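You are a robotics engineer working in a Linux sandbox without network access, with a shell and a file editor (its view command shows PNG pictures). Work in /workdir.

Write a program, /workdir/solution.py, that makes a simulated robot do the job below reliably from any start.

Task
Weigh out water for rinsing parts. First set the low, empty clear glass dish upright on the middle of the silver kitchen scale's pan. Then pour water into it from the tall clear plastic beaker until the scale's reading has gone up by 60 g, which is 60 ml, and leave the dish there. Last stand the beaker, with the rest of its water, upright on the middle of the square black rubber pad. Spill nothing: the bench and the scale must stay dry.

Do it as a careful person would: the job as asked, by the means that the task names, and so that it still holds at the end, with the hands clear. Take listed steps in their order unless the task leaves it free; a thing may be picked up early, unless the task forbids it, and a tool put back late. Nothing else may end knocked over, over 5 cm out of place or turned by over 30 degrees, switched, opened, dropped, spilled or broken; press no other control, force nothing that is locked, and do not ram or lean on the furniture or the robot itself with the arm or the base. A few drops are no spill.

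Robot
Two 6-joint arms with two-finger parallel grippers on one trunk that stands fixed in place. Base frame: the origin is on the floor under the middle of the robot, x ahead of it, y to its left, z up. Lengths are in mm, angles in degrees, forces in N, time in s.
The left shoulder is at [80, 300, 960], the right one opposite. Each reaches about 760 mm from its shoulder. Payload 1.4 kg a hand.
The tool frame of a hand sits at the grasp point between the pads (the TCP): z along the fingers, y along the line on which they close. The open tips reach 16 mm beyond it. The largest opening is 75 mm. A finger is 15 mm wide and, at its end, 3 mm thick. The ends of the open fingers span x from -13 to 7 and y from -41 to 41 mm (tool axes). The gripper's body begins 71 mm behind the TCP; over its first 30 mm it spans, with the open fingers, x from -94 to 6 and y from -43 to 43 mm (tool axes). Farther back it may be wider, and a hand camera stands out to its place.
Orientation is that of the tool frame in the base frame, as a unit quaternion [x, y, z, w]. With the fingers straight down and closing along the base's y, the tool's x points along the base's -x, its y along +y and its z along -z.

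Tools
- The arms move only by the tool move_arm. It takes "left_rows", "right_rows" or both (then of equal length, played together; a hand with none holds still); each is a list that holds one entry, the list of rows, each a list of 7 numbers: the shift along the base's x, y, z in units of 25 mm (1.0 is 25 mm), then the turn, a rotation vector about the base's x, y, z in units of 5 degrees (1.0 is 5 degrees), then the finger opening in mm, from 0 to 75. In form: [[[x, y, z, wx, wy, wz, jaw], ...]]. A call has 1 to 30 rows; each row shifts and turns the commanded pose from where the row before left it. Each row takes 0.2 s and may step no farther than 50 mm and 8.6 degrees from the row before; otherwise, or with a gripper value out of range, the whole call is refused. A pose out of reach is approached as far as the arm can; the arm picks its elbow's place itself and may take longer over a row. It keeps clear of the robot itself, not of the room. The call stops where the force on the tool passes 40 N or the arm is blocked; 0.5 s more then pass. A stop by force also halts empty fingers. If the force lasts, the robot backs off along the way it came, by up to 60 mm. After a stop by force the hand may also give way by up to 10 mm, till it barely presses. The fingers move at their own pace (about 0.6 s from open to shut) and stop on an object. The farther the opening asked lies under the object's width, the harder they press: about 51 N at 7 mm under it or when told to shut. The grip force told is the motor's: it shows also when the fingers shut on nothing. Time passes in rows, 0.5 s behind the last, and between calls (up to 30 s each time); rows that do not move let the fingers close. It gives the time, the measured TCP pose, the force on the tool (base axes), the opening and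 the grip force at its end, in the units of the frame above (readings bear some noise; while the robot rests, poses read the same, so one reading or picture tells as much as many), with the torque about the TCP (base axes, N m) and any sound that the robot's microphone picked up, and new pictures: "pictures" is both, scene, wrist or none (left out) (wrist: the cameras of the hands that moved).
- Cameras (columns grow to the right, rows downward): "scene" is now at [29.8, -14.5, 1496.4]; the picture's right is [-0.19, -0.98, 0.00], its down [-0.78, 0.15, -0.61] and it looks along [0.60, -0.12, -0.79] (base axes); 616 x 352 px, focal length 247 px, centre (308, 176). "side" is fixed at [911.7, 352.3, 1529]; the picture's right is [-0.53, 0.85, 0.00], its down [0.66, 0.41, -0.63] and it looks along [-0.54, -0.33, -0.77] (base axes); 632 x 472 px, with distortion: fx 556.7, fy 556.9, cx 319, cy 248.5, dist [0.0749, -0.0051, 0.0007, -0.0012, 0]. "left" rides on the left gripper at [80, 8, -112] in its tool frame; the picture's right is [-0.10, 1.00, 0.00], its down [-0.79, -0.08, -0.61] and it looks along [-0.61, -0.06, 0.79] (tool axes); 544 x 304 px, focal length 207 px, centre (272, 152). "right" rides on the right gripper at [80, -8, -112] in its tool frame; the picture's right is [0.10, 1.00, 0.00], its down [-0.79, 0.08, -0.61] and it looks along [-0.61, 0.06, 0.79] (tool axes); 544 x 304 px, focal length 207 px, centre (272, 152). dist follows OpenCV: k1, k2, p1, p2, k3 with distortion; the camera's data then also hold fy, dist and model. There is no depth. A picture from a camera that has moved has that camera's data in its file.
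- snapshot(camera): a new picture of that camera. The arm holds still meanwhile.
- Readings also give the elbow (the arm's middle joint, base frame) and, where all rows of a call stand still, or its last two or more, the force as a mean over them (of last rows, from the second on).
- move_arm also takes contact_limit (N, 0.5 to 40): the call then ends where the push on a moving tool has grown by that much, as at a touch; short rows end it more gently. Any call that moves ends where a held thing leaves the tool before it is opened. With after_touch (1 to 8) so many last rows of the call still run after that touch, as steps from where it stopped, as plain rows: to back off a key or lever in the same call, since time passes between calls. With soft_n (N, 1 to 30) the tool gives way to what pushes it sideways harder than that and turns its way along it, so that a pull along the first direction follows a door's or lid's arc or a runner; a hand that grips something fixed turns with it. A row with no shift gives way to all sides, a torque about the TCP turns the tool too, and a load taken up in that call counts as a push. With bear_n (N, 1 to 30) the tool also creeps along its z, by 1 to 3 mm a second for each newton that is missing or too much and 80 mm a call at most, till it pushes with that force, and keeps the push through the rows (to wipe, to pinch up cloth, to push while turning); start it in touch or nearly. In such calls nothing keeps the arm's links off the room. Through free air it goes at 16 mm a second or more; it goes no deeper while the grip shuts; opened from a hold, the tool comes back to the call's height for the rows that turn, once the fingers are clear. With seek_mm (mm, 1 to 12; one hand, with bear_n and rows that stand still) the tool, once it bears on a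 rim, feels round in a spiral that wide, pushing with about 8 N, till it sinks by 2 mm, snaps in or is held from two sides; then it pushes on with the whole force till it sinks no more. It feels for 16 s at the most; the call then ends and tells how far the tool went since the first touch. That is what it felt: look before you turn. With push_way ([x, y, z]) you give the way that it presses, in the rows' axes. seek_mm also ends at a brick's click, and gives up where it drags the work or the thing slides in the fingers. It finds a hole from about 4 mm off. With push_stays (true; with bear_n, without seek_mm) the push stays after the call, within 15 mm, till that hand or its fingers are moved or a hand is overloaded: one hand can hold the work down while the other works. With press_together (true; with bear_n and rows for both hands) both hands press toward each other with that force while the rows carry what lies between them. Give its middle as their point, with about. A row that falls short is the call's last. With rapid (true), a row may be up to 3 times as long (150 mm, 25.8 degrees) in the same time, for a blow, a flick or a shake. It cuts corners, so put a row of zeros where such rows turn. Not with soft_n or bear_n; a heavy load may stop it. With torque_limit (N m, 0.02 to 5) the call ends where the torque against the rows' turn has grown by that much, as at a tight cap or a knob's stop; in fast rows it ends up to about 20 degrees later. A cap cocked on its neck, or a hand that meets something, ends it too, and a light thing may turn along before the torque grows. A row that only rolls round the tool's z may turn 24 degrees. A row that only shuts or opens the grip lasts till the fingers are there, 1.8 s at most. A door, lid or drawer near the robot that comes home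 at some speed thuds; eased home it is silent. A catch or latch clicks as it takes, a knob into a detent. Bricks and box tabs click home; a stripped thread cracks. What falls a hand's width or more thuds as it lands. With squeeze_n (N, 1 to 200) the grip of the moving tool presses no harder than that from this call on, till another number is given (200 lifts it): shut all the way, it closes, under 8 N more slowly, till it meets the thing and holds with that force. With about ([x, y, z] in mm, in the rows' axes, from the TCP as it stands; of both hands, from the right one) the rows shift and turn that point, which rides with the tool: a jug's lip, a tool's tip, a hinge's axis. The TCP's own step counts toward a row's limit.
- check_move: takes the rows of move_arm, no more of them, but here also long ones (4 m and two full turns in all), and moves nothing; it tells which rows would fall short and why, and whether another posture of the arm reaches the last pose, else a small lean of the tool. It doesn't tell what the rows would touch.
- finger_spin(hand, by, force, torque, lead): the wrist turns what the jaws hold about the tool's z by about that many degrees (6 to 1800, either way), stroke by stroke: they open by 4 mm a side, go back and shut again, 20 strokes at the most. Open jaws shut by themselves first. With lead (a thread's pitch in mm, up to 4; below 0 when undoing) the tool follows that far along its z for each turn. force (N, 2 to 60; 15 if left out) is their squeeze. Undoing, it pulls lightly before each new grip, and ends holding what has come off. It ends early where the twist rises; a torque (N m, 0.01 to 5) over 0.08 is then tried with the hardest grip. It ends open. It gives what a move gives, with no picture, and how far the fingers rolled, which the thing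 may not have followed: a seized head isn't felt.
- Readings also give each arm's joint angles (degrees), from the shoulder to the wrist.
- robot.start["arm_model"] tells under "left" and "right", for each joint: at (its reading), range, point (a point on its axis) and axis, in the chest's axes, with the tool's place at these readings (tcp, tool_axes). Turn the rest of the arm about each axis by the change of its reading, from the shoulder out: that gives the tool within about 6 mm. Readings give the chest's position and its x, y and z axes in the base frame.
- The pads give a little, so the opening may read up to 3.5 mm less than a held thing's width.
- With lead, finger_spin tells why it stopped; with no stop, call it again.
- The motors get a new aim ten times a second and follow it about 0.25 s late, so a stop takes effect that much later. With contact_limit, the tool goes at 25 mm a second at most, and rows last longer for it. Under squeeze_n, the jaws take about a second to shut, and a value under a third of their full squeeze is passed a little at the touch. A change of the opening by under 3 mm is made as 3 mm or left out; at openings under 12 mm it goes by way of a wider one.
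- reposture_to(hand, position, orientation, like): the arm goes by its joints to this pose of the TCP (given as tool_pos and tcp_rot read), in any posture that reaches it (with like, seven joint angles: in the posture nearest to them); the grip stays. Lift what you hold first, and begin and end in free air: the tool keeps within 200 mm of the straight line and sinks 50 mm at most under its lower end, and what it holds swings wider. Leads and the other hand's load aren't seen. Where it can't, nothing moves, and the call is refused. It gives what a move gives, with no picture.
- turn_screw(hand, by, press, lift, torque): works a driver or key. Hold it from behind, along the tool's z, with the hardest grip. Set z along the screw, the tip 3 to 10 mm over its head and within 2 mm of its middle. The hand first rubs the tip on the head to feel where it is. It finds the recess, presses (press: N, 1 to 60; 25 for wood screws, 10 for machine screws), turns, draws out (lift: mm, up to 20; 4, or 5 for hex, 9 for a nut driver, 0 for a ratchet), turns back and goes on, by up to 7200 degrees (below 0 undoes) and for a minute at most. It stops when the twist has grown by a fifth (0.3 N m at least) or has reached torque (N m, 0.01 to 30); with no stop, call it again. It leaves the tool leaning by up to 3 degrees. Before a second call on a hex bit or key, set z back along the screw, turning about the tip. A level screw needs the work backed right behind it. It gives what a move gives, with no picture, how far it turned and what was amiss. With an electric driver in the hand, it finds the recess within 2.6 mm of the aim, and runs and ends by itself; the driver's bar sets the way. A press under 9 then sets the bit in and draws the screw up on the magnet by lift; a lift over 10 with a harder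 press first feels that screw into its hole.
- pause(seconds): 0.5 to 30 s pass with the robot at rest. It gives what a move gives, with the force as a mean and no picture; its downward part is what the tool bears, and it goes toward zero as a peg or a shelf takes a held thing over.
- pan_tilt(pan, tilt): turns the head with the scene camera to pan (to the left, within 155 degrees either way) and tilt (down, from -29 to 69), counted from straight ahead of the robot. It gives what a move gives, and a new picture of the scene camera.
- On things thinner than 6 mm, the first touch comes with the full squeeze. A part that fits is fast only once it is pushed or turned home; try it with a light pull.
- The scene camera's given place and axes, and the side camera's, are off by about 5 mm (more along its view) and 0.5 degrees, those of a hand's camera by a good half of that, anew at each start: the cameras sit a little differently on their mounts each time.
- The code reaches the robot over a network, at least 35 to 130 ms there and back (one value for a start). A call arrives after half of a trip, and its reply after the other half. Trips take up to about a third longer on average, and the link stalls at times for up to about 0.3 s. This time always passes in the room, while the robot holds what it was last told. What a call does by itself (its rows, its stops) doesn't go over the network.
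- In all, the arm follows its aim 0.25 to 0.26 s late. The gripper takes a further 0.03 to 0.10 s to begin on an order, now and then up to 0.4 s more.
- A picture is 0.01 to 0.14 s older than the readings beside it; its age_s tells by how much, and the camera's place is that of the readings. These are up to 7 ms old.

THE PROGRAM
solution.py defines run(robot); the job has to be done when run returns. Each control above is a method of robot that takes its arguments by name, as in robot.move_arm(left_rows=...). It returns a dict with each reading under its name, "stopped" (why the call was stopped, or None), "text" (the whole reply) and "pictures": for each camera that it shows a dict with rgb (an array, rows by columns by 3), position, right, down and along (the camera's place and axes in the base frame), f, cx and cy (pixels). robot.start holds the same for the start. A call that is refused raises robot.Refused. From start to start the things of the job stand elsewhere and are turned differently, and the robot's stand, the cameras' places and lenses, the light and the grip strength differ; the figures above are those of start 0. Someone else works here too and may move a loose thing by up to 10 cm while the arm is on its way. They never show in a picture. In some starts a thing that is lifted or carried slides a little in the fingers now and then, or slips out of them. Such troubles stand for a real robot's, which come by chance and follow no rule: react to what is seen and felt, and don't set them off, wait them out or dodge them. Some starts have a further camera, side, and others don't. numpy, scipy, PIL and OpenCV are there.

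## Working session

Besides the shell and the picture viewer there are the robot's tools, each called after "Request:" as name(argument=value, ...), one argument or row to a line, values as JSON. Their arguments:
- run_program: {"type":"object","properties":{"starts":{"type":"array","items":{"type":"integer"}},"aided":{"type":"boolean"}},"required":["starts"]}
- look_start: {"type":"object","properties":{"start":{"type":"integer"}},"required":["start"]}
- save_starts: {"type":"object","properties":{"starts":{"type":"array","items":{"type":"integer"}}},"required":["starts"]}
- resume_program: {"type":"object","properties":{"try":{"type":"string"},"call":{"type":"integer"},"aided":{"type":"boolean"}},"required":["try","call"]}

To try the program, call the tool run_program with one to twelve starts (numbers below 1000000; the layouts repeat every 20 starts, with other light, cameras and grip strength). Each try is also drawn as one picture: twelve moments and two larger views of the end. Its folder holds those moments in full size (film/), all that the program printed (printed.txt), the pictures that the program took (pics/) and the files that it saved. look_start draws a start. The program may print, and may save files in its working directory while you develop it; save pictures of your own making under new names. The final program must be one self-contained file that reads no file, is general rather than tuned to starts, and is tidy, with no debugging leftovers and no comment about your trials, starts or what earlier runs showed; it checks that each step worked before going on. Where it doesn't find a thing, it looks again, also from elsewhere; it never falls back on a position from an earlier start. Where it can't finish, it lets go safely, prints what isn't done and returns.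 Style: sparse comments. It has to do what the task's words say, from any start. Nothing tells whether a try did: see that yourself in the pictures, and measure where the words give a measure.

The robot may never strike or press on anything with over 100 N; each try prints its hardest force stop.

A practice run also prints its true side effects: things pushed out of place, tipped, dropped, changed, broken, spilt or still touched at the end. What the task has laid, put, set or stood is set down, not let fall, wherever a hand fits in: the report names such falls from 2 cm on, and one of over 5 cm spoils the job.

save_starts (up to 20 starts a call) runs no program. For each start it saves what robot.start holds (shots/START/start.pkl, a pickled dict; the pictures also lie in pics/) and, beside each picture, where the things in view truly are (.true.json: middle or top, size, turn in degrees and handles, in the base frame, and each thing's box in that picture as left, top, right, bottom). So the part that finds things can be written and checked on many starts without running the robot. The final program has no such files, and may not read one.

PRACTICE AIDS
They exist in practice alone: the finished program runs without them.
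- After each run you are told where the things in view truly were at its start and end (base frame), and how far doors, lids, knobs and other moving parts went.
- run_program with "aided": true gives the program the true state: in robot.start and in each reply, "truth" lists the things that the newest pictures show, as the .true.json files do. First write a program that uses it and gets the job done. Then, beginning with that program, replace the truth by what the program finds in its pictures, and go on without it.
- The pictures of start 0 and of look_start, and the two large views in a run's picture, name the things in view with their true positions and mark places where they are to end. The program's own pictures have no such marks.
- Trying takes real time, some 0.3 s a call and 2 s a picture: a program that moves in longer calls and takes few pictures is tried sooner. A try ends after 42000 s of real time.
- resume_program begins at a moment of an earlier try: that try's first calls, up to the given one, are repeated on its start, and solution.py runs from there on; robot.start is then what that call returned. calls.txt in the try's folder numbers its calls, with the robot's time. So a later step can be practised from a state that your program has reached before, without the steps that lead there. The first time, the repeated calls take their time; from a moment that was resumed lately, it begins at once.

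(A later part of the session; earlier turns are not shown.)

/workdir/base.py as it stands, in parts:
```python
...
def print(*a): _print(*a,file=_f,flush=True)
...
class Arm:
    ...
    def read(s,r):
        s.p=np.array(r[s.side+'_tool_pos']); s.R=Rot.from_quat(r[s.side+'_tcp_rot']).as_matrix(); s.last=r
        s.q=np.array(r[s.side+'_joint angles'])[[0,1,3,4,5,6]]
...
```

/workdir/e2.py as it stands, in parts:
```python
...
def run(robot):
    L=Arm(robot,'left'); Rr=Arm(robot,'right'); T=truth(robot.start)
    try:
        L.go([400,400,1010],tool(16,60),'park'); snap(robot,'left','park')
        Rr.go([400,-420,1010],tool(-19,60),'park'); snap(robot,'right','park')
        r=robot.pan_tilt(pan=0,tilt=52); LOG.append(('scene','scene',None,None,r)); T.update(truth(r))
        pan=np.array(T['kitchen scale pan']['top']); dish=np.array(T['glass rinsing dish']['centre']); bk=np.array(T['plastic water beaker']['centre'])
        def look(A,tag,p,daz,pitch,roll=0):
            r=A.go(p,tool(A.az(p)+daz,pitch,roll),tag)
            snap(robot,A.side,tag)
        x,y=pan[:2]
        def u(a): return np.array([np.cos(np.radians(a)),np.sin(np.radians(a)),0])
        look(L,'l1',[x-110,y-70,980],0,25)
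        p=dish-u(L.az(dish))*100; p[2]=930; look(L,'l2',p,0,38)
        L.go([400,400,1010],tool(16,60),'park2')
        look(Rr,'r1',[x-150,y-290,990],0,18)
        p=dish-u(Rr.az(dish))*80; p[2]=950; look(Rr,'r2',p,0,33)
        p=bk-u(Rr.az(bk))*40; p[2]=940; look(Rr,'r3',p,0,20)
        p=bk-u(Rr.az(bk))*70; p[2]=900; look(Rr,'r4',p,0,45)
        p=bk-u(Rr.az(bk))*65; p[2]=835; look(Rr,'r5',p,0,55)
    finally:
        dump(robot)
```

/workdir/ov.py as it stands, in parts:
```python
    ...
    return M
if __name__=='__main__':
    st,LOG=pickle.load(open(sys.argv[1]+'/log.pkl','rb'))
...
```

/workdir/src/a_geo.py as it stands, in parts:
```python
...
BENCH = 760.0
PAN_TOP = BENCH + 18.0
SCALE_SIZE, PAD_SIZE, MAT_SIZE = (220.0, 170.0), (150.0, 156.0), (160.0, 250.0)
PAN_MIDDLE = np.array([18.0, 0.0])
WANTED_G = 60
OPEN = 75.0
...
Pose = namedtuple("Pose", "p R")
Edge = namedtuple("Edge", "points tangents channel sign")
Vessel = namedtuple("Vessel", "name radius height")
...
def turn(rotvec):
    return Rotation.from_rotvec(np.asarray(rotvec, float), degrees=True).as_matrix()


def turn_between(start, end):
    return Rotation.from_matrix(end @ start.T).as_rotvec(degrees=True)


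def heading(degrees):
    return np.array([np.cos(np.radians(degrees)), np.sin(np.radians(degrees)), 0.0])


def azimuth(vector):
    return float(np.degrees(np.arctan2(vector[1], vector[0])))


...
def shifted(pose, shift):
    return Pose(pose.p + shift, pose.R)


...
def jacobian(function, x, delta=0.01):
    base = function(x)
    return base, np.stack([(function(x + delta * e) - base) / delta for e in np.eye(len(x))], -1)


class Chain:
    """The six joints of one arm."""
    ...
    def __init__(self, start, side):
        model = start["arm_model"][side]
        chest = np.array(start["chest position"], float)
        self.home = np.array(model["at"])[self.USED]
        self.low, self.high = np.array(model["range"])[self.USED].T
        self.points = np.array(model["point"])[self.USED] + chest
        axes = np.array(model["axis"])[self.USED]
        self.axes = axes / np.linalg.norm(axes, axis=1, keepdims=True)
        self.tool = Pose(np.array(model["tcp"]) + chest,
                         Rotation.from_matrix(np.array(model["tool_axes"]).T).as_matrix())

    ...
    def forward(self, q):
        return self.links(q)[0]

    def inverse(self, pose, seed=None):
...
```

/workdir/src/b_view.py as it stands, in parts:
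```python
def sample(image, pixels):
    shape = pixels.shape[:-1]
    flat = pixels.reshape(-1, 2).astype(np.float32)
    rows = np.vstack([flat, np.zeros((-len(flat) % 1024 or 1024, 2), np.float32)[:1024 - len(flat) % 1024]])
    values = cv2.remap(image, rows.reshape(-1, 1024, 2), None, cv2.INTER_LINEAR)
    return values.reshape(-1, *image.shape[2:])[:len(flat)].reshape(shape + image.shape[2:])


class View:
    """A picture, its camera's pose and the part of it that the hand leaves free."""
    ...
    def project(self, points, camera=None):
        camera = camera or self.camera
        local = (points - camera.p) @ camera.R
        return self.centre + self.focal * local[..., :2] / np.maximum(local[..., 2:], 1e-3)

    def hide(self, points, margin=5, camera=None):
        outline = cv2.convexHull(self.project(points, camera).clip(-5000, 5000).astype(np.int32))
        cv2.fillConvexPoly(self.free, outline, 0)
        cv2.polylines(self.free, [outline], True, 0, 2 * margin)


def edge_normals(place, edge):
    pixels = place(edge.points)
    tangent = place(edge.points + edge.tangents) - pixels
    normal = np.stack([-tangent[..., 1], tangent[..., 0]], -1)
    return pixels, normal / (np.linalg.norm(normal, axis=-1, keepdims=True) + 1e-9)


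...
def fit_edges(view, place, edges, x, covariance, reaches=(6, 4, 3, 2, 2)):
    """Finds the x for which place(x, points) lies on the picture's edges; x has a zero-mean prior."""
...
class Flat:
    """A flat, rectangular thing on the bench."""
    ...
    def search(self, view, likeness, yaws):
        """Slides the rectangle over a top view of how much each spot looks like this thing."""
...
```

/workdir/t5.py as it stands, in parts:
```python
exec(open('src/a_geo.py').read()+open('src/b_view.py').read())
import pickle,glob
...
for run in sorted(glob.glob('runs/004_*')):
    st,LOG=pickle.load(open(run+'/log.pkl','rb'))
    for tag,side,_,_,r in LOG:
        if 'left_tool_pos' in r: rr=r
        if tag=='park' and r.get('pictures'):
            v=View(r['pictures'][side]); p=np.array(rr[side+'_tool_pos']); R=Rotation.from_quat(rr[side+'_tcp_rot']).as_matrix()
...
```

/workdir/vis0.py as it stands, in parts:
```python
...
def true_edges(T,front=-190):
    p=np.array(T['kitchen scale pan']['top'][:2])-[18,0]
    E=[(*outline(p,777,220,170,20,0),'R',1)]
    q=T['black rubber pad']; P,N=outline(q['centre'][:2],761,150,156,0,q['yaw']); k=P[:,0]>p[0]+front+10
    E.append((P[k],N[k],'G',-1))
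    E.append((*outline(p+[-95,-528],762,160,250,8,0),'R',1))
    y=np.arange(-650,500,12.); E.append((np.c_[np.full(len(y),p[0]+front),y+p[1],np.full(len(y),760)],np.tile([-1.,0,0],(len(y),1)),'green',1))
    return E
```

```bash
cd /workdir; cat > src/c_arm.py <<'E'
def finger_edges():
    outer = np.array([(6.5, 38.9, 15.8), (6.5, 44.1, -12.9), (6.5, 60.6, -52.0)])
    lines = [(outer[0], outer[1]), (outer[1], outer[2]), (np.array([-40.5, 37.5, -33.5]), np.array([-4.5, 37.5, 17.9]))]
    edges = []
    for side, (a, b) in itertools.product((1, -1), lines):
        a, b = a * [1, side, 1], b * [1, side, 1]
        tangent = side * (a - b) / np.linalg.norm(a - b)
        edges.append(Edge(a + np.linspace(0.1, 0.9, 14)[:, None] * (b - a), np.tile(tangent, (14, 1)), "green", -1))
    return edges


def hand_hulls(opening):
    """Convex parts of the hand, in its tool frame."""
    w = opening / 2
    finger = np.array([(7, w, 16), (-8, w, 16), (7, w + 2, 16), (7, w + 23, -52), (7, w + 23, -78), (7, w, -78),
                       (-62, w, -65), (-62, w + 20, -65)])
    body = np.array([(x, y, z) for x in (7, -94) for y in (-43, 43) for z in (-71, -110)] +
                    [(7, y, -62) for y in (-43, 43)], float)
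    return [finger, finger * [1, -1, 1], body]


class Arm:
    """One arm. Its poses are true ones: the readings, corrected by what its camera has shown."""
    # Joint offsets, shift of the base, shift and turn of the camera on its mount.
    ERROR_SPREAD = np.array([1.2, 2.0, 2.5, 3.0, 2.0, 1.5, 6, 6, 5, 2.5, 2.5, 2.5, 0.3, 0.3, 0.3])
    PLAY = np.array([1.2, 1.2, 1.2, 0.2, 0.2, 0.2])

    def __init__(self, robot, side):
        self.robot, self.side = robot, side
        self.outward = 1 if side == "left" else -1
        self.chain = Chain(robot.start, side)
        self.errors, self.doubt = np.zeros(15), np.diag(self.ERROR_SPREAD ** 2)
        self.take(robot.start)
        self.aim, self.jaw = self.chain.forward(self.q), OPEN
        camera = View(robot.start["pictures"][side]).camera
        self.mount = Pose(self.aim.R.T @ (camera.p - self.aim.p), self.aim.R.T @ camera.R)

    def take(self, reply):
        self.reply = reply
        self.q = np.array(reply[self.side + "_joint angles"])[Chain.USED]
        self.opening = reply[self.side + "_gripper_width"]

    @property
    def pose(self):
        return self.pose_at(self.q, self.errors)

    def pose_at(self, q, errors):
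        return shifted(self.chain.forward(q + errors[:6]), errors[6:9])

    def mount_with(self, errors):
        return Pose(self.mount.p + errors[9:12], turn(errors[12:15]) @ self.mount.R)

    def camera_at(self, pose, errors=None):
        mount = self.mount_with(self.errors if errors is None else errors)
        return Pose(pose.p + pose.R @ mount.p, pose.R @ mount.R)

    def bearing(self, point):
        return azimuth(point[:2] - self.chain.points[0, :2])

    def joints_for(self, pose, seed=None):
        q = self.chain.inverse(shifted(pose, -self.errors[6:9]), seed)
        return None if q is None else q - self.errors[:6]

    def slack(self, q):
        """Degrees left to the nearest joint stop or to a straight elbow."""
        if q is None:
            return -1.0
        return min((q - self.chain.low).min(), (self.chain.high - q).min(), (min(q[2], q[2] + self.errors[2]) - 22) / 2)

    def reaches(self, poses, slack=4.0):
        q = None
        for pose in poses:
            q = self.joints_for(pose, q)
            if self.slack(q) < slack:
                return False
        return True

    def look(self):
        self.robot.pause(seconds=0.5)
        return self.view_from(self.robot.snapshot(camera=self.side)["pictures"][self.side])

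    def view_from(self, picture):
        view = View(picture)
        for hull in hand_hulls(self.opening):
            view.hide(hull, camera=self.mount_with(self.errors))
        view.camera = self.camera_at(self.pose)
        return view

    def calibrate_mount(self, picture):
        view = View(picture)
        x, doubt, good, seen = fit_edges(view, lambda v, p: view.project(p, self.mount_with(self.errors + v)),
                                         finger_edges(), np.zeros(15), self.doubt, (10, 6, 4, 3, 2))
        if good > 0.6 * seen:
            self.errors, self.doubt = self.errors + x, doubt

    def calibrate(self, view, edges):
        """Corrects the arm's errors and the view's camera by known edges on the bench."""
        def camera(x):
            errors = self.errors + x[:15]
            mounted = self.camera_at(self.pose_at(self.q, errors), errors)
            return Pose(mounted.p + x[15:18], turn(x[18:]) @ mounted.R)

        covariance = np.diag(np.r_[np.zeros(15), self.PLAY ** 2])
        covariance[:15, :15] = self.doubt
        _, J = jacobian(lambda v: turn_between(view.camera.R, camera(v).R), np.zeros(21))
        spread = np.sqrt(np.diag(J @ covariance @ J.T)).max()
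        start = np.r_[np.zeros(18), rough_turn(view, edges) if spread > 1.0 else np.zeros(3)]
        x, doubt, good, seen = fit_edges(view, lambda v, p: view.project(p, camera(v)), edges, start, covariance)
        if good < max(25, 0.55 * seen) or x @ np.linalg.solve(covariance, x) > 60:
            return False
        view.camera = camera(x)
        self.errors, self.doubt = self.errors + x[:15], doubt[:15, :15]
        return True


def rough_turn(view, edges):
    """The turn of the camera that brings the edges nearest to where the picture has them."""
    tilts = np.arange(-9, 9.1, 0.75)
    turns = np.array(list(itertools.product(tilts, tilts, np.arange(-6, 6.1, 1.5))))
    score = np.zeros(len(turns))
    for edge in edges:
        local = (edge.points[::2] - view.camera.p) @ view.camera.R
        ahead = local[:, 2] > 30
        normal = 3 * edge_normals(view.project, edge)[1][::2][ahead]
        local = local[ahead] @ turn(turns)
        pixels = view.centre + view.focal * local[..., :2] / np.maximum(local[..., 2:], 1)
        image = cv2.GaussianBlur(view.channels[edge.channel], (0, 0), 1.5)
        step = edge.sign * (sample(image, pixels - normal) - sample(image, pixels + normal))
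        score += (np.tanh(step / 0.4) * sample(view.free, pixels)).sum(1)
    return view.camera.R @ turns[score.argmax()]


E
cat > load.py <<'E'
import pickle,glob,sys,types
exec(''.join(open(f).read() for f in sorted(glob.glob('src/[a-c]_*.py'))))
np.set_printoptions(precision=1,suppress=True,linewidth=200)
def replay(run,verbose=False):
    st,LOG=pickle.load(open(run+'/log.pkl','rb')); rb=types.SimpleNamespace(start=st)
    T={t['name']:t for t in st['truth']}
    A={s:Arm(rb,s) for s in ('left','right')}; out=[]
    for tag,side,_,_,r in LOG:
        if 'left_tool_pos' in r:
            for a in A.values(): a.take(r)
        for n,pic in r.get('pictures',{}).items():
            if n=='scene':
                v=View(pic); T.update({t['name']:t for t in r['truth']})
                sc=Flat(SCALE_SIZE,20,PAN_TOP-1,'red',1); pad=Flat(PAD_SIZE,4,BENCH+1,'green',-1); mat=Flat(MAT_SIZE,10,BENCH+2,'red',1)
                ok=[sc.search(v,looks_grey,range(-30,31,5)),pad.search(v,looks_black,range(0,180,6)),mat.search(v,looks_salmon,range(-30,31,5))]
                if verbose: print(run,ok,sc.xy+[18,0]-T['kitchen scale pan']['top'][:2],round(sc.yaw,1),pad.xy-T['black rubber pad']['centre'][:2],round((pad.yaw-T['black rubber pad']['yaw']+90)%180-90,1),mat.xy-sc.xy-[-95,-528],round(mat.yaw,1))
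                out.append((tag,v))
            elif tag=='park': A[n].calibrate_mount(pic)
            else:
                v=A[n].view_from(pic); c0=v.camera; ok=A[n].calibrate(v,[sc.edge(),pad.edge(),mat.edge()]); c1=A[n].camera_at(A[n].pose)
                if verbose: print('  ',tag,ok,'jump',v.camera.p-c0.p,turn_between(c0.R,v.camera.R),'play',v.camera.p-c1.p,turn_between(c1.R,v.camera.R))
                out.append((tag,v))
    T['shift']=sc.xy+[18,0]-T['kitchen scale pan']['top'][:2]
    return T,out,(sc,pad,mat)
if __name__=='__main__':
    for run in sys.argv[1:]: replay(run,True)
E
time python3 load.py runs/004_*
```

```text
runs/004_start10 [True, True, True] [ 9.2 -0.4] 0.1 [ 8.5 -0.7] 0.6 [-0.  -2.4] -0.1
   l1 False jump [0. 0. 0.] [0. 0. 0.] play [0. 0. 0.] [0. 0. 0.]
   l2 False jump [0. 0. 0.] [0. 0. 0.] play [0. 0. 0.] [0. 0. 0.]
   r1 True jump [1.2 3.7 7. ] [-2.4  1.6 -0.9] play [0.2 0.2 0.2] [-0.  0. -0.]
   r2 True jump [ 5.2 -1.9 -2.9] [-0.3  0.7  0.4] play [ 0.7  0.4 -0.9] [-0.1  0.   0. ]
   r3 True jump [ 0.1 -0.1  0.7] [0.3 0.4 0.2] play [-0.4  0.2  0.2] [0.1 0.1 0.1]
   r4 True jump [-2.1 -0.6 -2.3] [0.3 0.4 0.3] play [-0.5  0.2 -0.6] [0.1 0.2 0.1]
   r5 True jump [ 1.9 -1.2 -2.2] [0.2 0.3 0.2] play [ 0.1 -0.4 -1. ] [0.1 0.1 0.1]
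runs/004_start13 [True, True, True] [11.  4.] -0.1 [9.7 0.9] -89.9 [-0.5 -5.6] 0.1
   l1 True jump [-3.6 -3.2 -3.4] [-0.9  1.3 -0.2] play [-0. -0.  0.] [-0.  0. -0.]
   l2 True jump [-0.2 -0.4  0.5] [-0.1  0.1  0.1] play [-0. -0.  0.] [-0.  0.  0.]
   r1 True jump [2.4 6.3 4.2] [-2.4 -1.1  1.2] play [0.1 0.1 0.1] [-0. -0.  0.]
   r2 True jump [ 0.8 -2.9 -3.2] [-0.3  0.2  0.2] play [-0.1 -0.3 -0.6] [-0.1  0.   0. ]
   r3 True jump [0.3 0.8 2.3] [0.1 0.2 0.1] play [-0.2  0.5  0.7] [ 0.1 -0.   0.1]
   r4 True jump [-2.8 -0.4 -1.5] [-0.1  0.3  0. ] play [-0.4 -0.1 -0.4] [-0.1  0.1 -0. ]
   r5 True jump [-1.4 -0.9 -0.9] [-0.1  0.2 -0. ] play [-0.5 -0.6 -0.8] [-0.1  0.1 -0. ]
runs/004_start16 [True, True, True] [7.1 1.7] 0.1 [9.7 0.4] 0.2 [ 0.8 -3.1] 0.1
   l1 True jump [10.  -5.2 10.6] [-3.2 -0.5  3.8] play [ 0.3 -0.2  0.2] [-0.  0.  0.]
   l2 True jump [ 3.6 -0.4  2.4] [ 0.1  0.6 -0. ] play [ 0.3 -0.2  0.2] [-0.  0.  0.]
   r1 True jump [0.6 4.4 0.4] [-1.8  2.4 -3.2] play [0.2 0.2 0.1] [-0.  0. -0.]
   r2 True jump [1.9 3.3 2.3] [-0.1  0.4  0.4] play [0.1 1.1 0.4] [-0.1  0.   0.2]
   r3 True jump [ 1.9 -0.5 -0.1] [ 0.2  0.3 -0.1] play [ 0.2 -0.  -0.3] [ 0.1  0.1 -0.1]
   r4 True jump [ 3.5 -2.7 -3.1] [0.1 1.  0.3] play [ 0.2 -0.6 -1.1] [-0.   0.3 -0.1]
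   r5 True jump [ 4.2 -1.9  0.5] [0.3 0.3 0. ] play [ 1.1 -0.9  0.5] [ 0.1  0.  -0.1]
runs/004_start17 [True, True, True] [-7.1  2.1] 0.2 [-6.6  0.5] 89.9 [ 8.  -7.7] 0.1
   l1 True jump [-5.4 -5.4  0.8] [-2.5  0.8 -0.5] play [-0.1  0.   0.1] [-0. -0.  0.]
   l2 True jump [-0.7 -0.1  0.7] [-0.1  0.1  0.1] play [-0.  0.  0.] [-0. -0.  0.]
   r1 False jump [0. 0. 0.] [0. 0. 0.] play [0. 0. 0.] [0. 0. 0.]
   r2 False jump [0. 0. 0.] [0. 0. 0.] play [0. 0. 0.] [0. 0. 0.]
   r3 True jump [-7.1  2.9  4.4] [-0.4 -3.6  1. ] play [-0.3  0.  -0.1] [-0. -0.  0.]
   r4 True jump [-3.8  1.8  1.3] [ 0.  -0.7 -0.1] play [-0.4  0.4  0.8] [ 0.  -0.1  0. ]
   r5 False jump [0. 0. 0.] [0. 0. 0.] play [0. 0. 0.] [0. 0. 0.]
runs/004_start2 [True, True, True] [ 0.8 -3.9] -0.2 [ 0.9 -2.7] -1.2 [1.1 2.6] 0.2
   l1 True jump [-3.8  0.7 -3.1] [ 1.1  1.5 -0.6] play [-0. -0. -0.] [ 0.  0. -0.]
   l2 True jump [-0.2 -0.4  1.4] [0.2 0.1 0. ] play [-0. -0.  0.] [ 0.  0. -0.]
   r1 True jump [0.7 1.3 2. ] [-0.4 -1.   0.2] play [-0.  0.  0.] [-0. -0.  0.]
   r2 True jump [-0.3 -1.2 -2.4] [-0.2 -0.   0.2] play [-0.2 -0.1 -0.5] [-0.1  0.   0.1]
   r3 True jump [-1.1 -2.  -0.1] [0.4 0.3 0.3] play [-0.8 -0.4 -0. ] [0.1 0.1 0.1]
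   r4 True jump [-0.  -0.9  1.5] [ 0.3 -0.1  0.2] play [-0.1 -0.1  0.5] [ 0.2 -0.1  0.1]
   r5 True jump [ 1.  -0.4 -0.1] [ 0.2 -0.2  0.1] play [ 0.3 -0.1  0.2] [ 0.1 -0.1  0. ]
runs/004_start4 [True, True, True] [-4.1  4.2] 0.0 [-8.3  4.8] -89.9 [-1.5  2.2] -0.0
   l1 True jump [-5.3 -2.5 -1.7] [-0.6 -2.3  1. ] play [-0.3  0.1 -0.2] [-0. -0.  0.]
   l2 True jump [-4.5  0.2 -0. ] [ 0.1  0.1 -0.3] play [-1.2  0.3  0.1] [ 0.1  0.1 -0.2]
   r1 True jump [-6.2  3.8  0.8] [-0.8 -2.7  3.4] play [-0.2  0.  -0.1] [-0. -0.  0.]
   r2 True jump [ 3.3 -6.7 -4.9] [-0.5 -0.1  0.2] play [ 0.2 -0.8 -0.8] [-0.2 -0.1 -0. ]
   r3 True jump [-2.5  1.8  0.2] [ 0.3 -0.3  0.1] play [-0.5  0.9  0.5] [ 0.2 -0.1  0.1]
   r4 True jump [0.6 0.7 1.3] [0.1 0.  0.2] play [0.  0.6 0.3] [ 0.1 -0.   0.1]
   r5 True jump [-4.2  0.2  1.5] [ 0.  -0.3 -0. ] play [-0.8  0.2  0.2] [ 0.  -0.1  0. ]
runs/004_start7 [True, True, True] [7.1 0.4] 0.1 [ 3.6 -0. ] 89.8 [ 2.2 -4.8] 0.6
   l1 True jump [ 4.4 -1.5  0.4] [-0.7  1.4  2.4] play [ 0.2 -0.1  0.1] [-0.  0.  0.]
   l2 True jump [-2.1 -0.2 -0. ] [-0.1  0.2  0.1] play [-0.5  0.1  0. ] [-0.   0.1  0. ]
   r1 True jump [-2.4 10.2  4.9] [-1.  -1.9 -1.9] play [-0.   0.2  0. ] [-0. -0. -0.]
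   r2 True jump [-2.9  2.8  0.9] [-0.3 -0.3 -0.3] play [-0.1  0.3  0.1] [-0. -0. -0.]
   r3 True jump [-3.6 -0.6  0.2] [-0.3 -0.2  0.1] play [-0.7 -0.5  0.4] [-0.1  0.   0.1]
   r4 False jump [0. 0. 0.] [0. 0. 0.] play [0. 0. 0.] [0. 0. 0.]
   r5 False jump [0. 0. 0.] [0. 0. 0.] play [0. 0. 0.] [0. 0. 0.]
runs/004_start8 [True, True, True] [ 0.  -7.4] -0.3 [-0.3 -7. ] -0.2 [-2.2 -3.3] -0.2
   l1 True jump [ 4.4 -6.   2.6] [ 0.2 -0.3 -0.8] play [ 0.2 -0.1  0.1] [ 0.  0. -0.]
   l2 True jump [ 0.9 -0.2  0.6] [ 0.   0.1 -0. ] play [ 0.1 -0.1  0.1] [ 0.  0. -0.]
   r1 True jump [-7.1 -4.6  5.4] [-0.1  0.1 -1.2] play [-0.1 -0.  -0. ] [ 0. -0. -0.]
   r2 True jump [-0.8  0.3 -0.3] [-0.  -0.1 -0.1] play [-0.1 -0.  -0. ] [ 0. -0. -0.]
   r3 True jump [-0.7 -1.7  0.5] [0.2 0.2 0.2] play [-0.5 -0.5  0.4] [0.1 0.  0.1]
   r4 True jump [-0.4 -1.8  2.7] [-0.1  0.3  0.3] play [-0.4 -0.5  0.5] [-0.1  0.1  0.1]
   r5 True jump [-0.1 -2.  -0.9] [0.  0.2 0.1] play [-0.2 -0.9 -0.7] [-0.   0.1  0. ]
real	0m5.687s
user	0m5.654s
sys	0m0.276s
```

```bash
cd /workdir; python3 - <<'E'
import re
s=open('src/a_geo.py').read()
s=s.replace('Edge = namedtuple("Edge", "points tangents channel sign")','Edge = namedtuple("Edge", "points tangents channel sign owner")')
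s=s.replace('SCALE_SIZE, PAD_SIZE, MAT_SIZE = (220.0, 170.0), (150.0, 156.0), (160.0, 250.0)\n','')
open('src/a_geo.py','w').write(s)
E
cat > src/b_view.py <<'E'
def sample(image, pixels):
    flat = pixels.reshape(-1, 2).astype(np.float32)
    rows = np.vstack([flat, np.zeros((1024 - len(flat) % 1024, 2), np.float32)])
    values = cv2.remap(image, rows.reshape(-1, 1024, 2), None, cv2.INTER_LINEAR)
    return values.reshape(-1, *image.shape[2:])[:len(flat)].reshape(pixels.shape[:-1] + image.shape[2:])


class View:
    """A picture, its camera's pose and the part of it that the hands leave free."""

    def __init__(self, picture):
        self.rgb = picture["rgb"].astype(np.float32)
        axes = np.array([picture["right"], picture["down"], picture["along"]]).T
        self.camera = Pose(np.array(picture["position"], float), Rotation.from_matrix(axes).as_matrix())
        self.focal = picture["f"]
        self.centre = np.array([picture["cx"], picture["cy"]]) - 0.5
        self.planes = cv2.split(self.rgb + 15)
        self.free = np.pad(np.ones(np.subtract(self.rgb.shape[:2], 8), np.float32), 4)

    def project(self, points, camera=None):
        camera = camera or self.camera
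        local = (points - camera.p) @ camera.R
        return self.centre + self.focal * local[..., :2] / np.maximum(local[..., 2:], 1e-3)

    def hide(self, points, margin=4, camera=None):
        outline = cv2.convexHull(self.project(points, camera).clip(-5000, 5000).astype(np.int32))
        cv2.fillConvexPoly(self.free, outline, 0)
        cv2.polylines(self.free, [outline], True, 0, 2 * margin)


def edge_normals(place, edge):
    pixels = place(edge, edge.points)
    tangent = place(edge, edge.points + edge.tangents) - pixels
    normal = tangent[..., ::-1] * [-1, 1]
    return pixels, normal / (np.linalg.norm(normal, axis=-1, keepdims=True) + 1e-9)


def match_edge(view, place, edge, reach):
    """Looks across each point of a model edge for the picture's edge."""
    pixels, normal = edge_normals(place, edge)
    offsets = np.arange(-reach - 1, reach + 1.01, 0.5)
    line = pixels[:, None] + normal[:, None] * offsets[:, None]
    side = normal[:, None, ::-1] * [-1, 1]
    profile = sum(sample(view.planes[edge.channel], line + k * side) for k in (-1, 0, 1)) + 1
    inner, outer, offsets = profile[:, :-4], profile[:, 4:], offsets[2:-2]
    steps = edge.sign * (inner - outer) / profile.mean(1, keepdims=True)
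    best = np.argmax(steps * np.exp(-0.5 * (offsets / reach) ** 2), 1).clip(1, len(offsets) - 2)
    before, peak, after = (steps[np.arange(len(best)), best + k] for k in (-1, 0, 1))
    fraction = np.clip(0.5 * (before - after) / np.minimum(before - 2 * peak + after, -1e-6), -1, 1)
    found = pixels + normal * (offsets[best] + 0.5 * fraction)[:, None]
    seen = sample(view.free, pixels) > 0.99
    good = seen & (peak > 0.1)
    return edge.points[good], found[good], normal[good], seen.sum()


def fit_edges(view, placer, edges, x, covariance, reaches):
    """Finds the x (prior: zero, covariance) for which placer(x) lays the edges on those of the picture."""
    prior = np.linalg.inv(covariance)
    for reach in reaches:
        matches = [match_edge(view, placer(x), edge, reach) for edge in edges]

        def misfit(v):
            place = placer(v)
            return np.concatenate([((place(edge, points) - found) * normal).sum(1)
                                   for edge, (points, found, normal, _) in zip(edges, matches)])

        for _ in range(3):
            error, J = jacobian(misfit, x)
            weight = 1 / (1 + (error / (0.3 * reach)) ** 2) / view.edge_noise ** 2
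            information = J.T @ (J * weight[:, None]) + prior
            x = x - np.linalg.solve(information, J.T @ (weight * error) + prior @ x)
    return x, np.linalg.inv(information), int((np.abs(error) < 1).sum()), sum(m[3] for m in matches)


def rough_turn(view, flats):
    """The turn of the camera that brings the outlines nearest to where the picture has them."""
    tilts = np.arange(-9, 9.1, 0.75)
    turns = np.array(list(itertools.product(tilts, tilts, np.arange(-6, 6.1, 1.5))))
    score = np.zeros(len(turns))
    for flat in flats:
        local = (flat.to_world(flat.edge.points[::2]) - view.camera.p) @ view.camera.R
        ahead = local[:, 2] > 30
        normal = 3 * edge_normals(lambda _, p: view.project(flat.to_world(p)), flat.edge)[1][::2][ahead]
        local = local[ahead] @ turn(turns)
        pixels = view.centre + view.focal * local[..., :2] / np.maximum(local[..., 2:], 1)
        image = cv2.GaussianBlur(np.log(view.planes[flat.edge.channel]), (0, 0), 1.5)
        step = flat.edge.sign * (sample(image, pixels - normal) - sample(image, pixels + normal))
        score += (np.tanh(step / 0.4) * sample(view.free, pixels)).sum(1)
    return view.camera.R @ turns[score.argmax()]


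class Survey:
    """One joint estimate of the arms' and cameras' errors and of the flat things' places."""
    PLAY = np.array([1.2, 1.2, 1.2, 0.2, 0.2, 0.2])

    def __init__(self):
        self.x, self.doubt, self.flats = np.zeros(0), np.zeros((0, 0)), []

    def add(self, spread):
        part = slice(len(self.x), len(self.x) + len(spread))
        self.x, self.doubt = np.pad(self.x, (0, len(spread))), np.pad(self.doubt, (0, len(spread)))
        self.reset(part, 0.0, spread)
        return part

    def reset(self, part, value, spread):
        self.doubt[part], self.doubt[:, part] = 0, 0
        self.x[part], self.doubt[part, part] = value, np.diag(np.square(spread))

    def update(self, view, camera_for, flats=None):
        """Fits the flat things' outlines in a view; camera_for(x) is the pose of its camera."""
        flats = flats or [flat for flat in self.flats if flat.found]
        n = len(self.x)

        def camera(v):
            mounted = camera_for(self.x + v[:n])
            return Pose(mounted.p + v[n:n + 3], turn(v[n + 3:]) @ mounted.R)

        def placer(v):
            pose, x = camera(v), self.x + v[:n]
            return lambda edge, points: view.project(edge.owner.to_world(points, x), pose)

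        covariance = np.diag(np.r_[np.zeros(n), self.PLAY ** 2])
        covariance[:n, :n] = self.doubt
        v = np.zeros(n + 6)
        view.camera = camera(v)
        _, J = jacobian(lambda u: turn_between(view.camera.R, camera(u).R), v)
        if np.diag(J @ covariance @ J.T).max() > 1.0:
            v[n + 3:] = rough_turn(view, flats)
        v, doubt, good, seen = fit_edges(view, placer, [flat.edge for flat in flats], v, covariance,
                                         (3, 2, 2) if view.distant else (8, 6, 4, 3, 2, 2))
        self.last=(good,seen,round(v @ np.linalg.solve(covariance, v)))
        if good < max(25, 0.5 * seen) or v @ np.linalg.solve(covariance, v) > 60:
            return False
        view.camera = camera(v)
        self.x, self.doubt = self.x + v[:n], doubt[:n, :n]
        return True


CELL = 4.0
GRID_X, GRID_Y = np.arange(280, 960, CELL), np.arange(-760, 560, CELL)


def bench_grid(height):
    return np.stack(np.meshgrid(GRID_X, GRID_Y, [height], indexing="ij"), -1)[:, :, 0]


def looks_grey(rgb):
    return (rgb.min(-1) > 0.72 * rgb.max(-1)) & (rgb[..., 0] > 70)


def looks_black(rgb):
    return (rgb.max(-1) < 65) & (rgb[..., 1] < 1.25 * rgb[..., 0]) & (rgb[..., 0] < 1.2 * rgb[..., 2])


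def looks_salmon(rgb):
    return (rgb[..., 0] > 1.15 * rgb[..., 1]) & (rgb[..., 0] > 130)


class Flat:
    """A flat, rectangular thing on the bench. Its part of the survey: x, y, yaw and stretch."""

    def __init__(self, survey, size, corner, top, likeness, bright, oblong=0.3):
        self.survey, self.size, self.top, self.likeness = survey, np.array(size, float), top, likeness
        self.spread = [10.0, 10.0, 4.0, oblong]
        self.part, self.found = survey.add(self.spread), False
        survey.flats.append(self)
        points, tangents = [], []
        for k in range(4):
            depth, width = np.roll(self.size / 2, k)
            run = np.linspace(-1, 1, int(width / 4)) * (width - corner)
            points.append(np.outer(run, heading(90 * k + 90)) + depth * heading(90 * k))
            tangents.append(np.tile(heading(90 * k + 90), (len(run), 1)))
        self.edge = Edge(np.vstack(points), np.vstack(tangents), *((0, 1) if bright else (1, -1)), self)

    @property
    def yaw(self):
        return self.survey.x[self.part][2]

    def to_world(self, local=(0.0, 0.0), x=None):
        x, y, yaw, stretch = (self.survey.x if x is None else x)[self.part]
        local = np.asarray(local)[..., :2] * (1 + np.array([stretch, -stretch]) / self.size)
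        return local @ np.array([heading(yaw), heading(yaw + 90)]) + [x, y, self.top]

    def to_local(self, points):
        return (points - self.to_world()) @ np.array([heading(self.yaw), heading(self.yaw + 90)]).T

    def search(self, view):
        """Slides the rectangle over a top view of how much each spot looks like this thing."""
        image = self.likeness(sample(view.rgb, view.project(bench_grid(self.top))) + 10).astype(np.float32)
        cells = np.stack(np.meshgrid(*[np.arange(-45, 46) * CELL] * 2, indexing="ij"), -1)
        best, place = 0.55, None
        for yaw in range(-45, 45, 5):
            beyond = (np.abs(cells @ turn(Z * yaw)[:2, :2]) - self.size / 2).max(-1)
            inside, around = beyond < 0, (beyond > 0) & (beyond < 16)
            kernel = inside / inside.sum() - around / around.sum()
            score = cv2.filter2D(image, -1, kernel, borderType=cv2.BORDER_CONSTANT)
            if score.max() > best:
                row, column = np.unravel_index(score.argmax(), score.shape)
                best, place = score.max(), np.array([GRID_X[row], GRID_Y[column], yaw, 0.0])
        return place

    def put_at(self, place):
        self.survey.reset(self.part, place, self.spread)
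        self.found = True


E
python3 - <<'E'
s=open('/workdir/src/b_view.py').read()
s=s.replace('''    def __init__(self, picture):
        self.rgb''','''    def __init__(self, picture, distant=False):
        self.distant, self.edge_noise = distant, 2.5 if distant else 1.5
        self.rgb''')
open('/workdir/src/b_view.py','w').write(s)
s=open('/workdir/src/c_arm.py').read()
s=s[:s.index('class Arm:')].replace('"green", -1))','1, -1, None))')
s+='''class Arm:
    """One arm. Its poses are true ones: the readings, corrected by what its camera has shown."""
    # Joint offsets, shift of the base, shift and turn of the camera on its mount.
    ERROR_SPREAD = [1.2, 2.0, 2.5, 3.0, 2.0, 1.5, 3, 3, 3, 2.5, 2.5, 2.5, 0.3, 0.3, 0.3]

    def __init__(self, robot, side, survey):
        self.robot, self.side, self.survey = robot, side, survey
        self.outward = 1 if side == "left" else -1
        self.chain = Chain(robot.start, side)
        self.part = survey.add(self.ERROR_SPREAD)
        self.take(robot.start)
        self.aim, self.jaw = self.chain.forward(self.q), OPEN
        camera = View(robot.start["pictures"][side]).camera
        self.mount = Pose(self.aim.R.T @ (camera.p - self.aim.p), self.aim.R.T @ camera.R)

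    def take(self, reply):
        self.q = np.array(reply[self.side + "_joint angles"])[Chain.USED]
        self.opening = reply[self.side + "_gripper_width"]

    @property
    def errors(self):
        return self.survey.x[self.part]

    @property
    def pose(self):
        return self.pose_with(self.errors)

    def pose_with(self, errors):
        return shifted(self.chain.forward(self.q + errors[:6]), errors[6:9])

    def mount_with(self, errors):
        return Pose(self.mount.p + errors[9:12], turn(errors[12:15]) @ self.mount.R)

    def camera_with(self, errors):
        pose, mount = self.pose_with(errors), self.mount_with(errors)
        return Pose(pose.p + pose.R @ mount.p, pose.R @ mount.R)

    def bearing(self, point):
        return azimuth(point[:2] - self.chain.points[0, :2])

    def joints_for(self, pose, seed=None):
        q = self.chain.inverse(shifted(pose, -self.errors[6:9]), seed)
        return None if q is None else q - self.errors[:6]

    def slack(self, q):
        """Degrees left to the nearest joint stop or to a straight elbow."""
        if q is None:
            return -1.0
        return min((q - self.chain.low).min(), (self.chain.high - q).min(), (min(q[2], q[2] + self.errors[2]) - 22) / 2)

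    def reaches(self, poses, slack=4.0):
        q = None
        for pose in poses:
            q = self.joints_for(pose, q)
            if self.slack(q) < slack:
                return False
        return True

    def view_from(self, picture):
        view = View(picture)
        for hull in hand_hulls(self.opening):
            view.hide(hull, camera=self.mount_with(self.errors))
        view.camera = self.camera_with(self.errors)
        return view

    def calibrate(self, view):
        return self.survey.update(view, lambda x: self.camera_with(x[self.part]))

    def calibrate_mount(self, picture):
        view, survey = View(picture), self.survey

        def placer(v):
            mount = self.mount_with((survey.x + v)[self.part])
            return lambda _, points: view.project(points, mount)

        v, doubt, good, seen = fit_edges(view, placer, finger_edges(), 0 * survey.x, survey.doubt, (10, 6, 4, 3, 2))
        if good > 0.6 * seen:
            survey.x, survey.doubt = survey.x + v, doubt


'''
open('/workdir/src/c_arm.py','w').write(s)
E
cat > load.py <<'E'
import pickle,glob,sys,types
exec(''.join(open(f).read() for f in sorted(glob.glob('src/[a-c]_*.py'))))
np.set_printoptions(precision=1,suppress=True,linewidth=200)
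def replay(run,verbose=False):
    st,LOG=pickle.load(open(run+'/log.pkl','rb')); rb=types.SimpleNamespace(start=st)
    T={t['name']:t for t in st['truth']}; S=Survey()
    A={s:Arm(rb,s,S) for s in ('left','right')}; out=[]; head=S.add([5,5,6,.5,.5,.5]); msg=''
    sc=Flat(S,(220,170),20,PAN_TOP-1,looks_grey,True); pad=Flat(S,(153,153),4,BENCH+1,looks_black,False,3); mat=Flat(S,(160,250),10,BENCH+2,looks_salmon,True)
    def rep(): print(run[5:],sc.to_world(PAN_MIDDLE)[:2]-T['kitchen scale pan']['top'][:2],round(sc.yaw,1),pad.to_world()[:2]-T['black rubber pad']['centre'][:2],S.x[pad.part][3].round(1),(mat.to_world()-sc.to_world())[:2]-[-95,-528],round(mat.yaw,1),msg)
    for tag,side,_,_,r in LOG:
        if 'left_tool_pos' in r:
            for a in A.values(): a.take(r)
        for n,pic in r.get('pictures',{}).items():
            if n=='scene':
                v=View(pic,True); T.update({t['name']:t for t in r['truth']}); c=v.camera
                for f in S.flats: f.put_at(f.search(v))
                hc=lambda x:Pose(c.p+x[head][:3],turn(x[head][3:])@c.R)
                S.update(v,hc); out.append((tag,v)); sv=v
            elif tag=='park': A[n].calibrate_mount(pic)
            else:
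                v=A[n].view_from(pic); c0=v.camera; ok=A[n].calibrate(v); c1=A[n].camera_with(A[n].errors)
                msg+=f' {tag}{"" if ok else "!"}{S.last[0]}/{S.last[1]},{S.last[2]},j{np.linalg.norm(v.camera.p-c0.p):.0f}'
                out.append((tag,v))
    sv.camera=hc(S.x)
    if verbose: rep()
    T['shift']=sc.to_world(PAN_MIDDLE)[:2]-T['kitchen scale pan']['top'][:2]
    return T,out,(sc,pad,mat)
if __name__=='__main__':
    for run in sys.argv[1:]: replay(run,True)
E
time python3 load.py runs/004_* runs/003_*
```

```text
004_start10 [-3.8 -4.5] -0.2 [-5.4 -2.2] -0.8 [1.2 4. ] -0.0  l1!18/25,4,j0 l2!19/25,4,j0 r1175/188,4,j2 r283/83,3,j5 r3210/213,7,j2 r4181/186,6,j4 r5146/181,3,j2
004_start13 [ 2.3 -0.8] -0.1 [ 2.8 -0.2] -2.8 [ 3.5 -0.7] 0.2  l131/31,0,j6 l231/31,0,j0 r1173/175,5,j4 r268/69,1,j4 r3163/163,2,j1 r4133/133,2,j4 r5129/141,1,j1
004_start16 [-1.7 -3.7] -0.8 [-4.  -1.3] -2.5 [-4.5  2. ] -0.6  l1177/181,8,j8 l2177/181,0,j0 r1167/173,9,j5 r2102/102,7,j3 r3179/187,1,j1 r4210/220,6,j6 r5175/226,4,j3
004_start17 [-2.7 -1.8] 0.4 [-2.3  0.4] -0.1 [8.7 5.8] 0.6  l140/40,3,j8 l240/40,0,j0 r1!10/46,3,j0 r2!10/45,3,j0 r3213/216,9,j2 r4205/225,7,j4 r5169/231,3,j3
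004_start2 [ 2.3 -4.1] 0.1 [ 1.1 -1.9] -0.3 [3.1 4.7] 0.1  l130/30,1,j6 l230/30,0,j1 r1162/164,1,j2 r265/65,1,j4 r3173/173,2,j3 r4148/148,5,j3 r5137/151,3,j2
004_start4 [3.5 2.2] 0.3 [5.9 2. ] -2.7 [5.4 0.3] 0.5  l1174/182,3,j3 l276/79,5,j5 r1146/151,9,j1 r266/66,6,j9 r3186/189,9,j4 r4219/220,4,j2 r5183/226,1,j1
004_start7 [ 1.3 -1.4] 0.2 [ 2.4 -1. ] -2.5 [ 5.4 -1. ] 0.5  l1173/173,4,j2 l296/96,1,j1 r1134/139,4,j6 r2138/140,1,j2 r3146/150,3,j2 r4144/153,3,j2 r5155/186,1,j1
004_start8 [-1.1 -4.3] -0.5 [-1.6 -3.2] -2.8 [-0.6  0.2] -0.2  l1190/197,2,j5 l2190/197,0,j0 r1157/157,3,j6 r2157/157,1,j1 r3183/185,2,j2 r4216/219,2,j2 r5178/224,1,j1
003_start0 [7.7 4.5] 0.4 [8.4 3.5] -2.9 [ 3.8 -1.3] 0.5  l1230/237,9,j7 l2179/183,1,j1 l380/84,2,j2 l445/45,0,j1 l5191/201,3,j2 l698/98,1,j1 l1212/219,1,j1 r1175/177,5,j1 r2176/179,2,j3 r3128/130,3,j3 r466/68,3,j3 r530/30,1,j2 r662/62,1,j1 r793/93,1,j2 r472/74,2,j1 r1172/176,0,j1
003_start1 [-0.6 -1.6] 0.0 [-0.8 -1.8] -3.2 [ 0.9 -0.7] 0.2  l1225/234,8,j6 l2192/200,3,j4 l3104/109,1,j1 l445/45,0,j1 l5181/210,1,j1 l6110/110,2,j1 l1219/228,1,j1 r1167/167,3,j4 r2173/178,1,j1 r3143/145,3,j2 r494/94,2,j2 r549/49,1,j2 r695/96,3,j2 r799/99,1,j2 r4108/108,4,j2 r1165/165,4,j2
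003_start3 [-8.8  1.8] 0.2 [-8.2  1. ] -3.2 [ 3.2 -0.9] 0.3  l1203/212,7,j3 l2188/195,2,j3 l3102/106,1,j1 l442/42,0,j0 l5189/207,2,j1 l6106/106,1,j1 l1215/224,3,j1 r1181/181,3,j7 r2175/176,2,j3 r3148/153,1,j1 r4107/107,1,j2 r554/54,1,j2 r696/96,2,j2 r7100/100,2,j1 r4105/105,4,j2 r1184/184,1,j1
real	0m21.912s
user	0m21.801s
sys	0m0.330s
```

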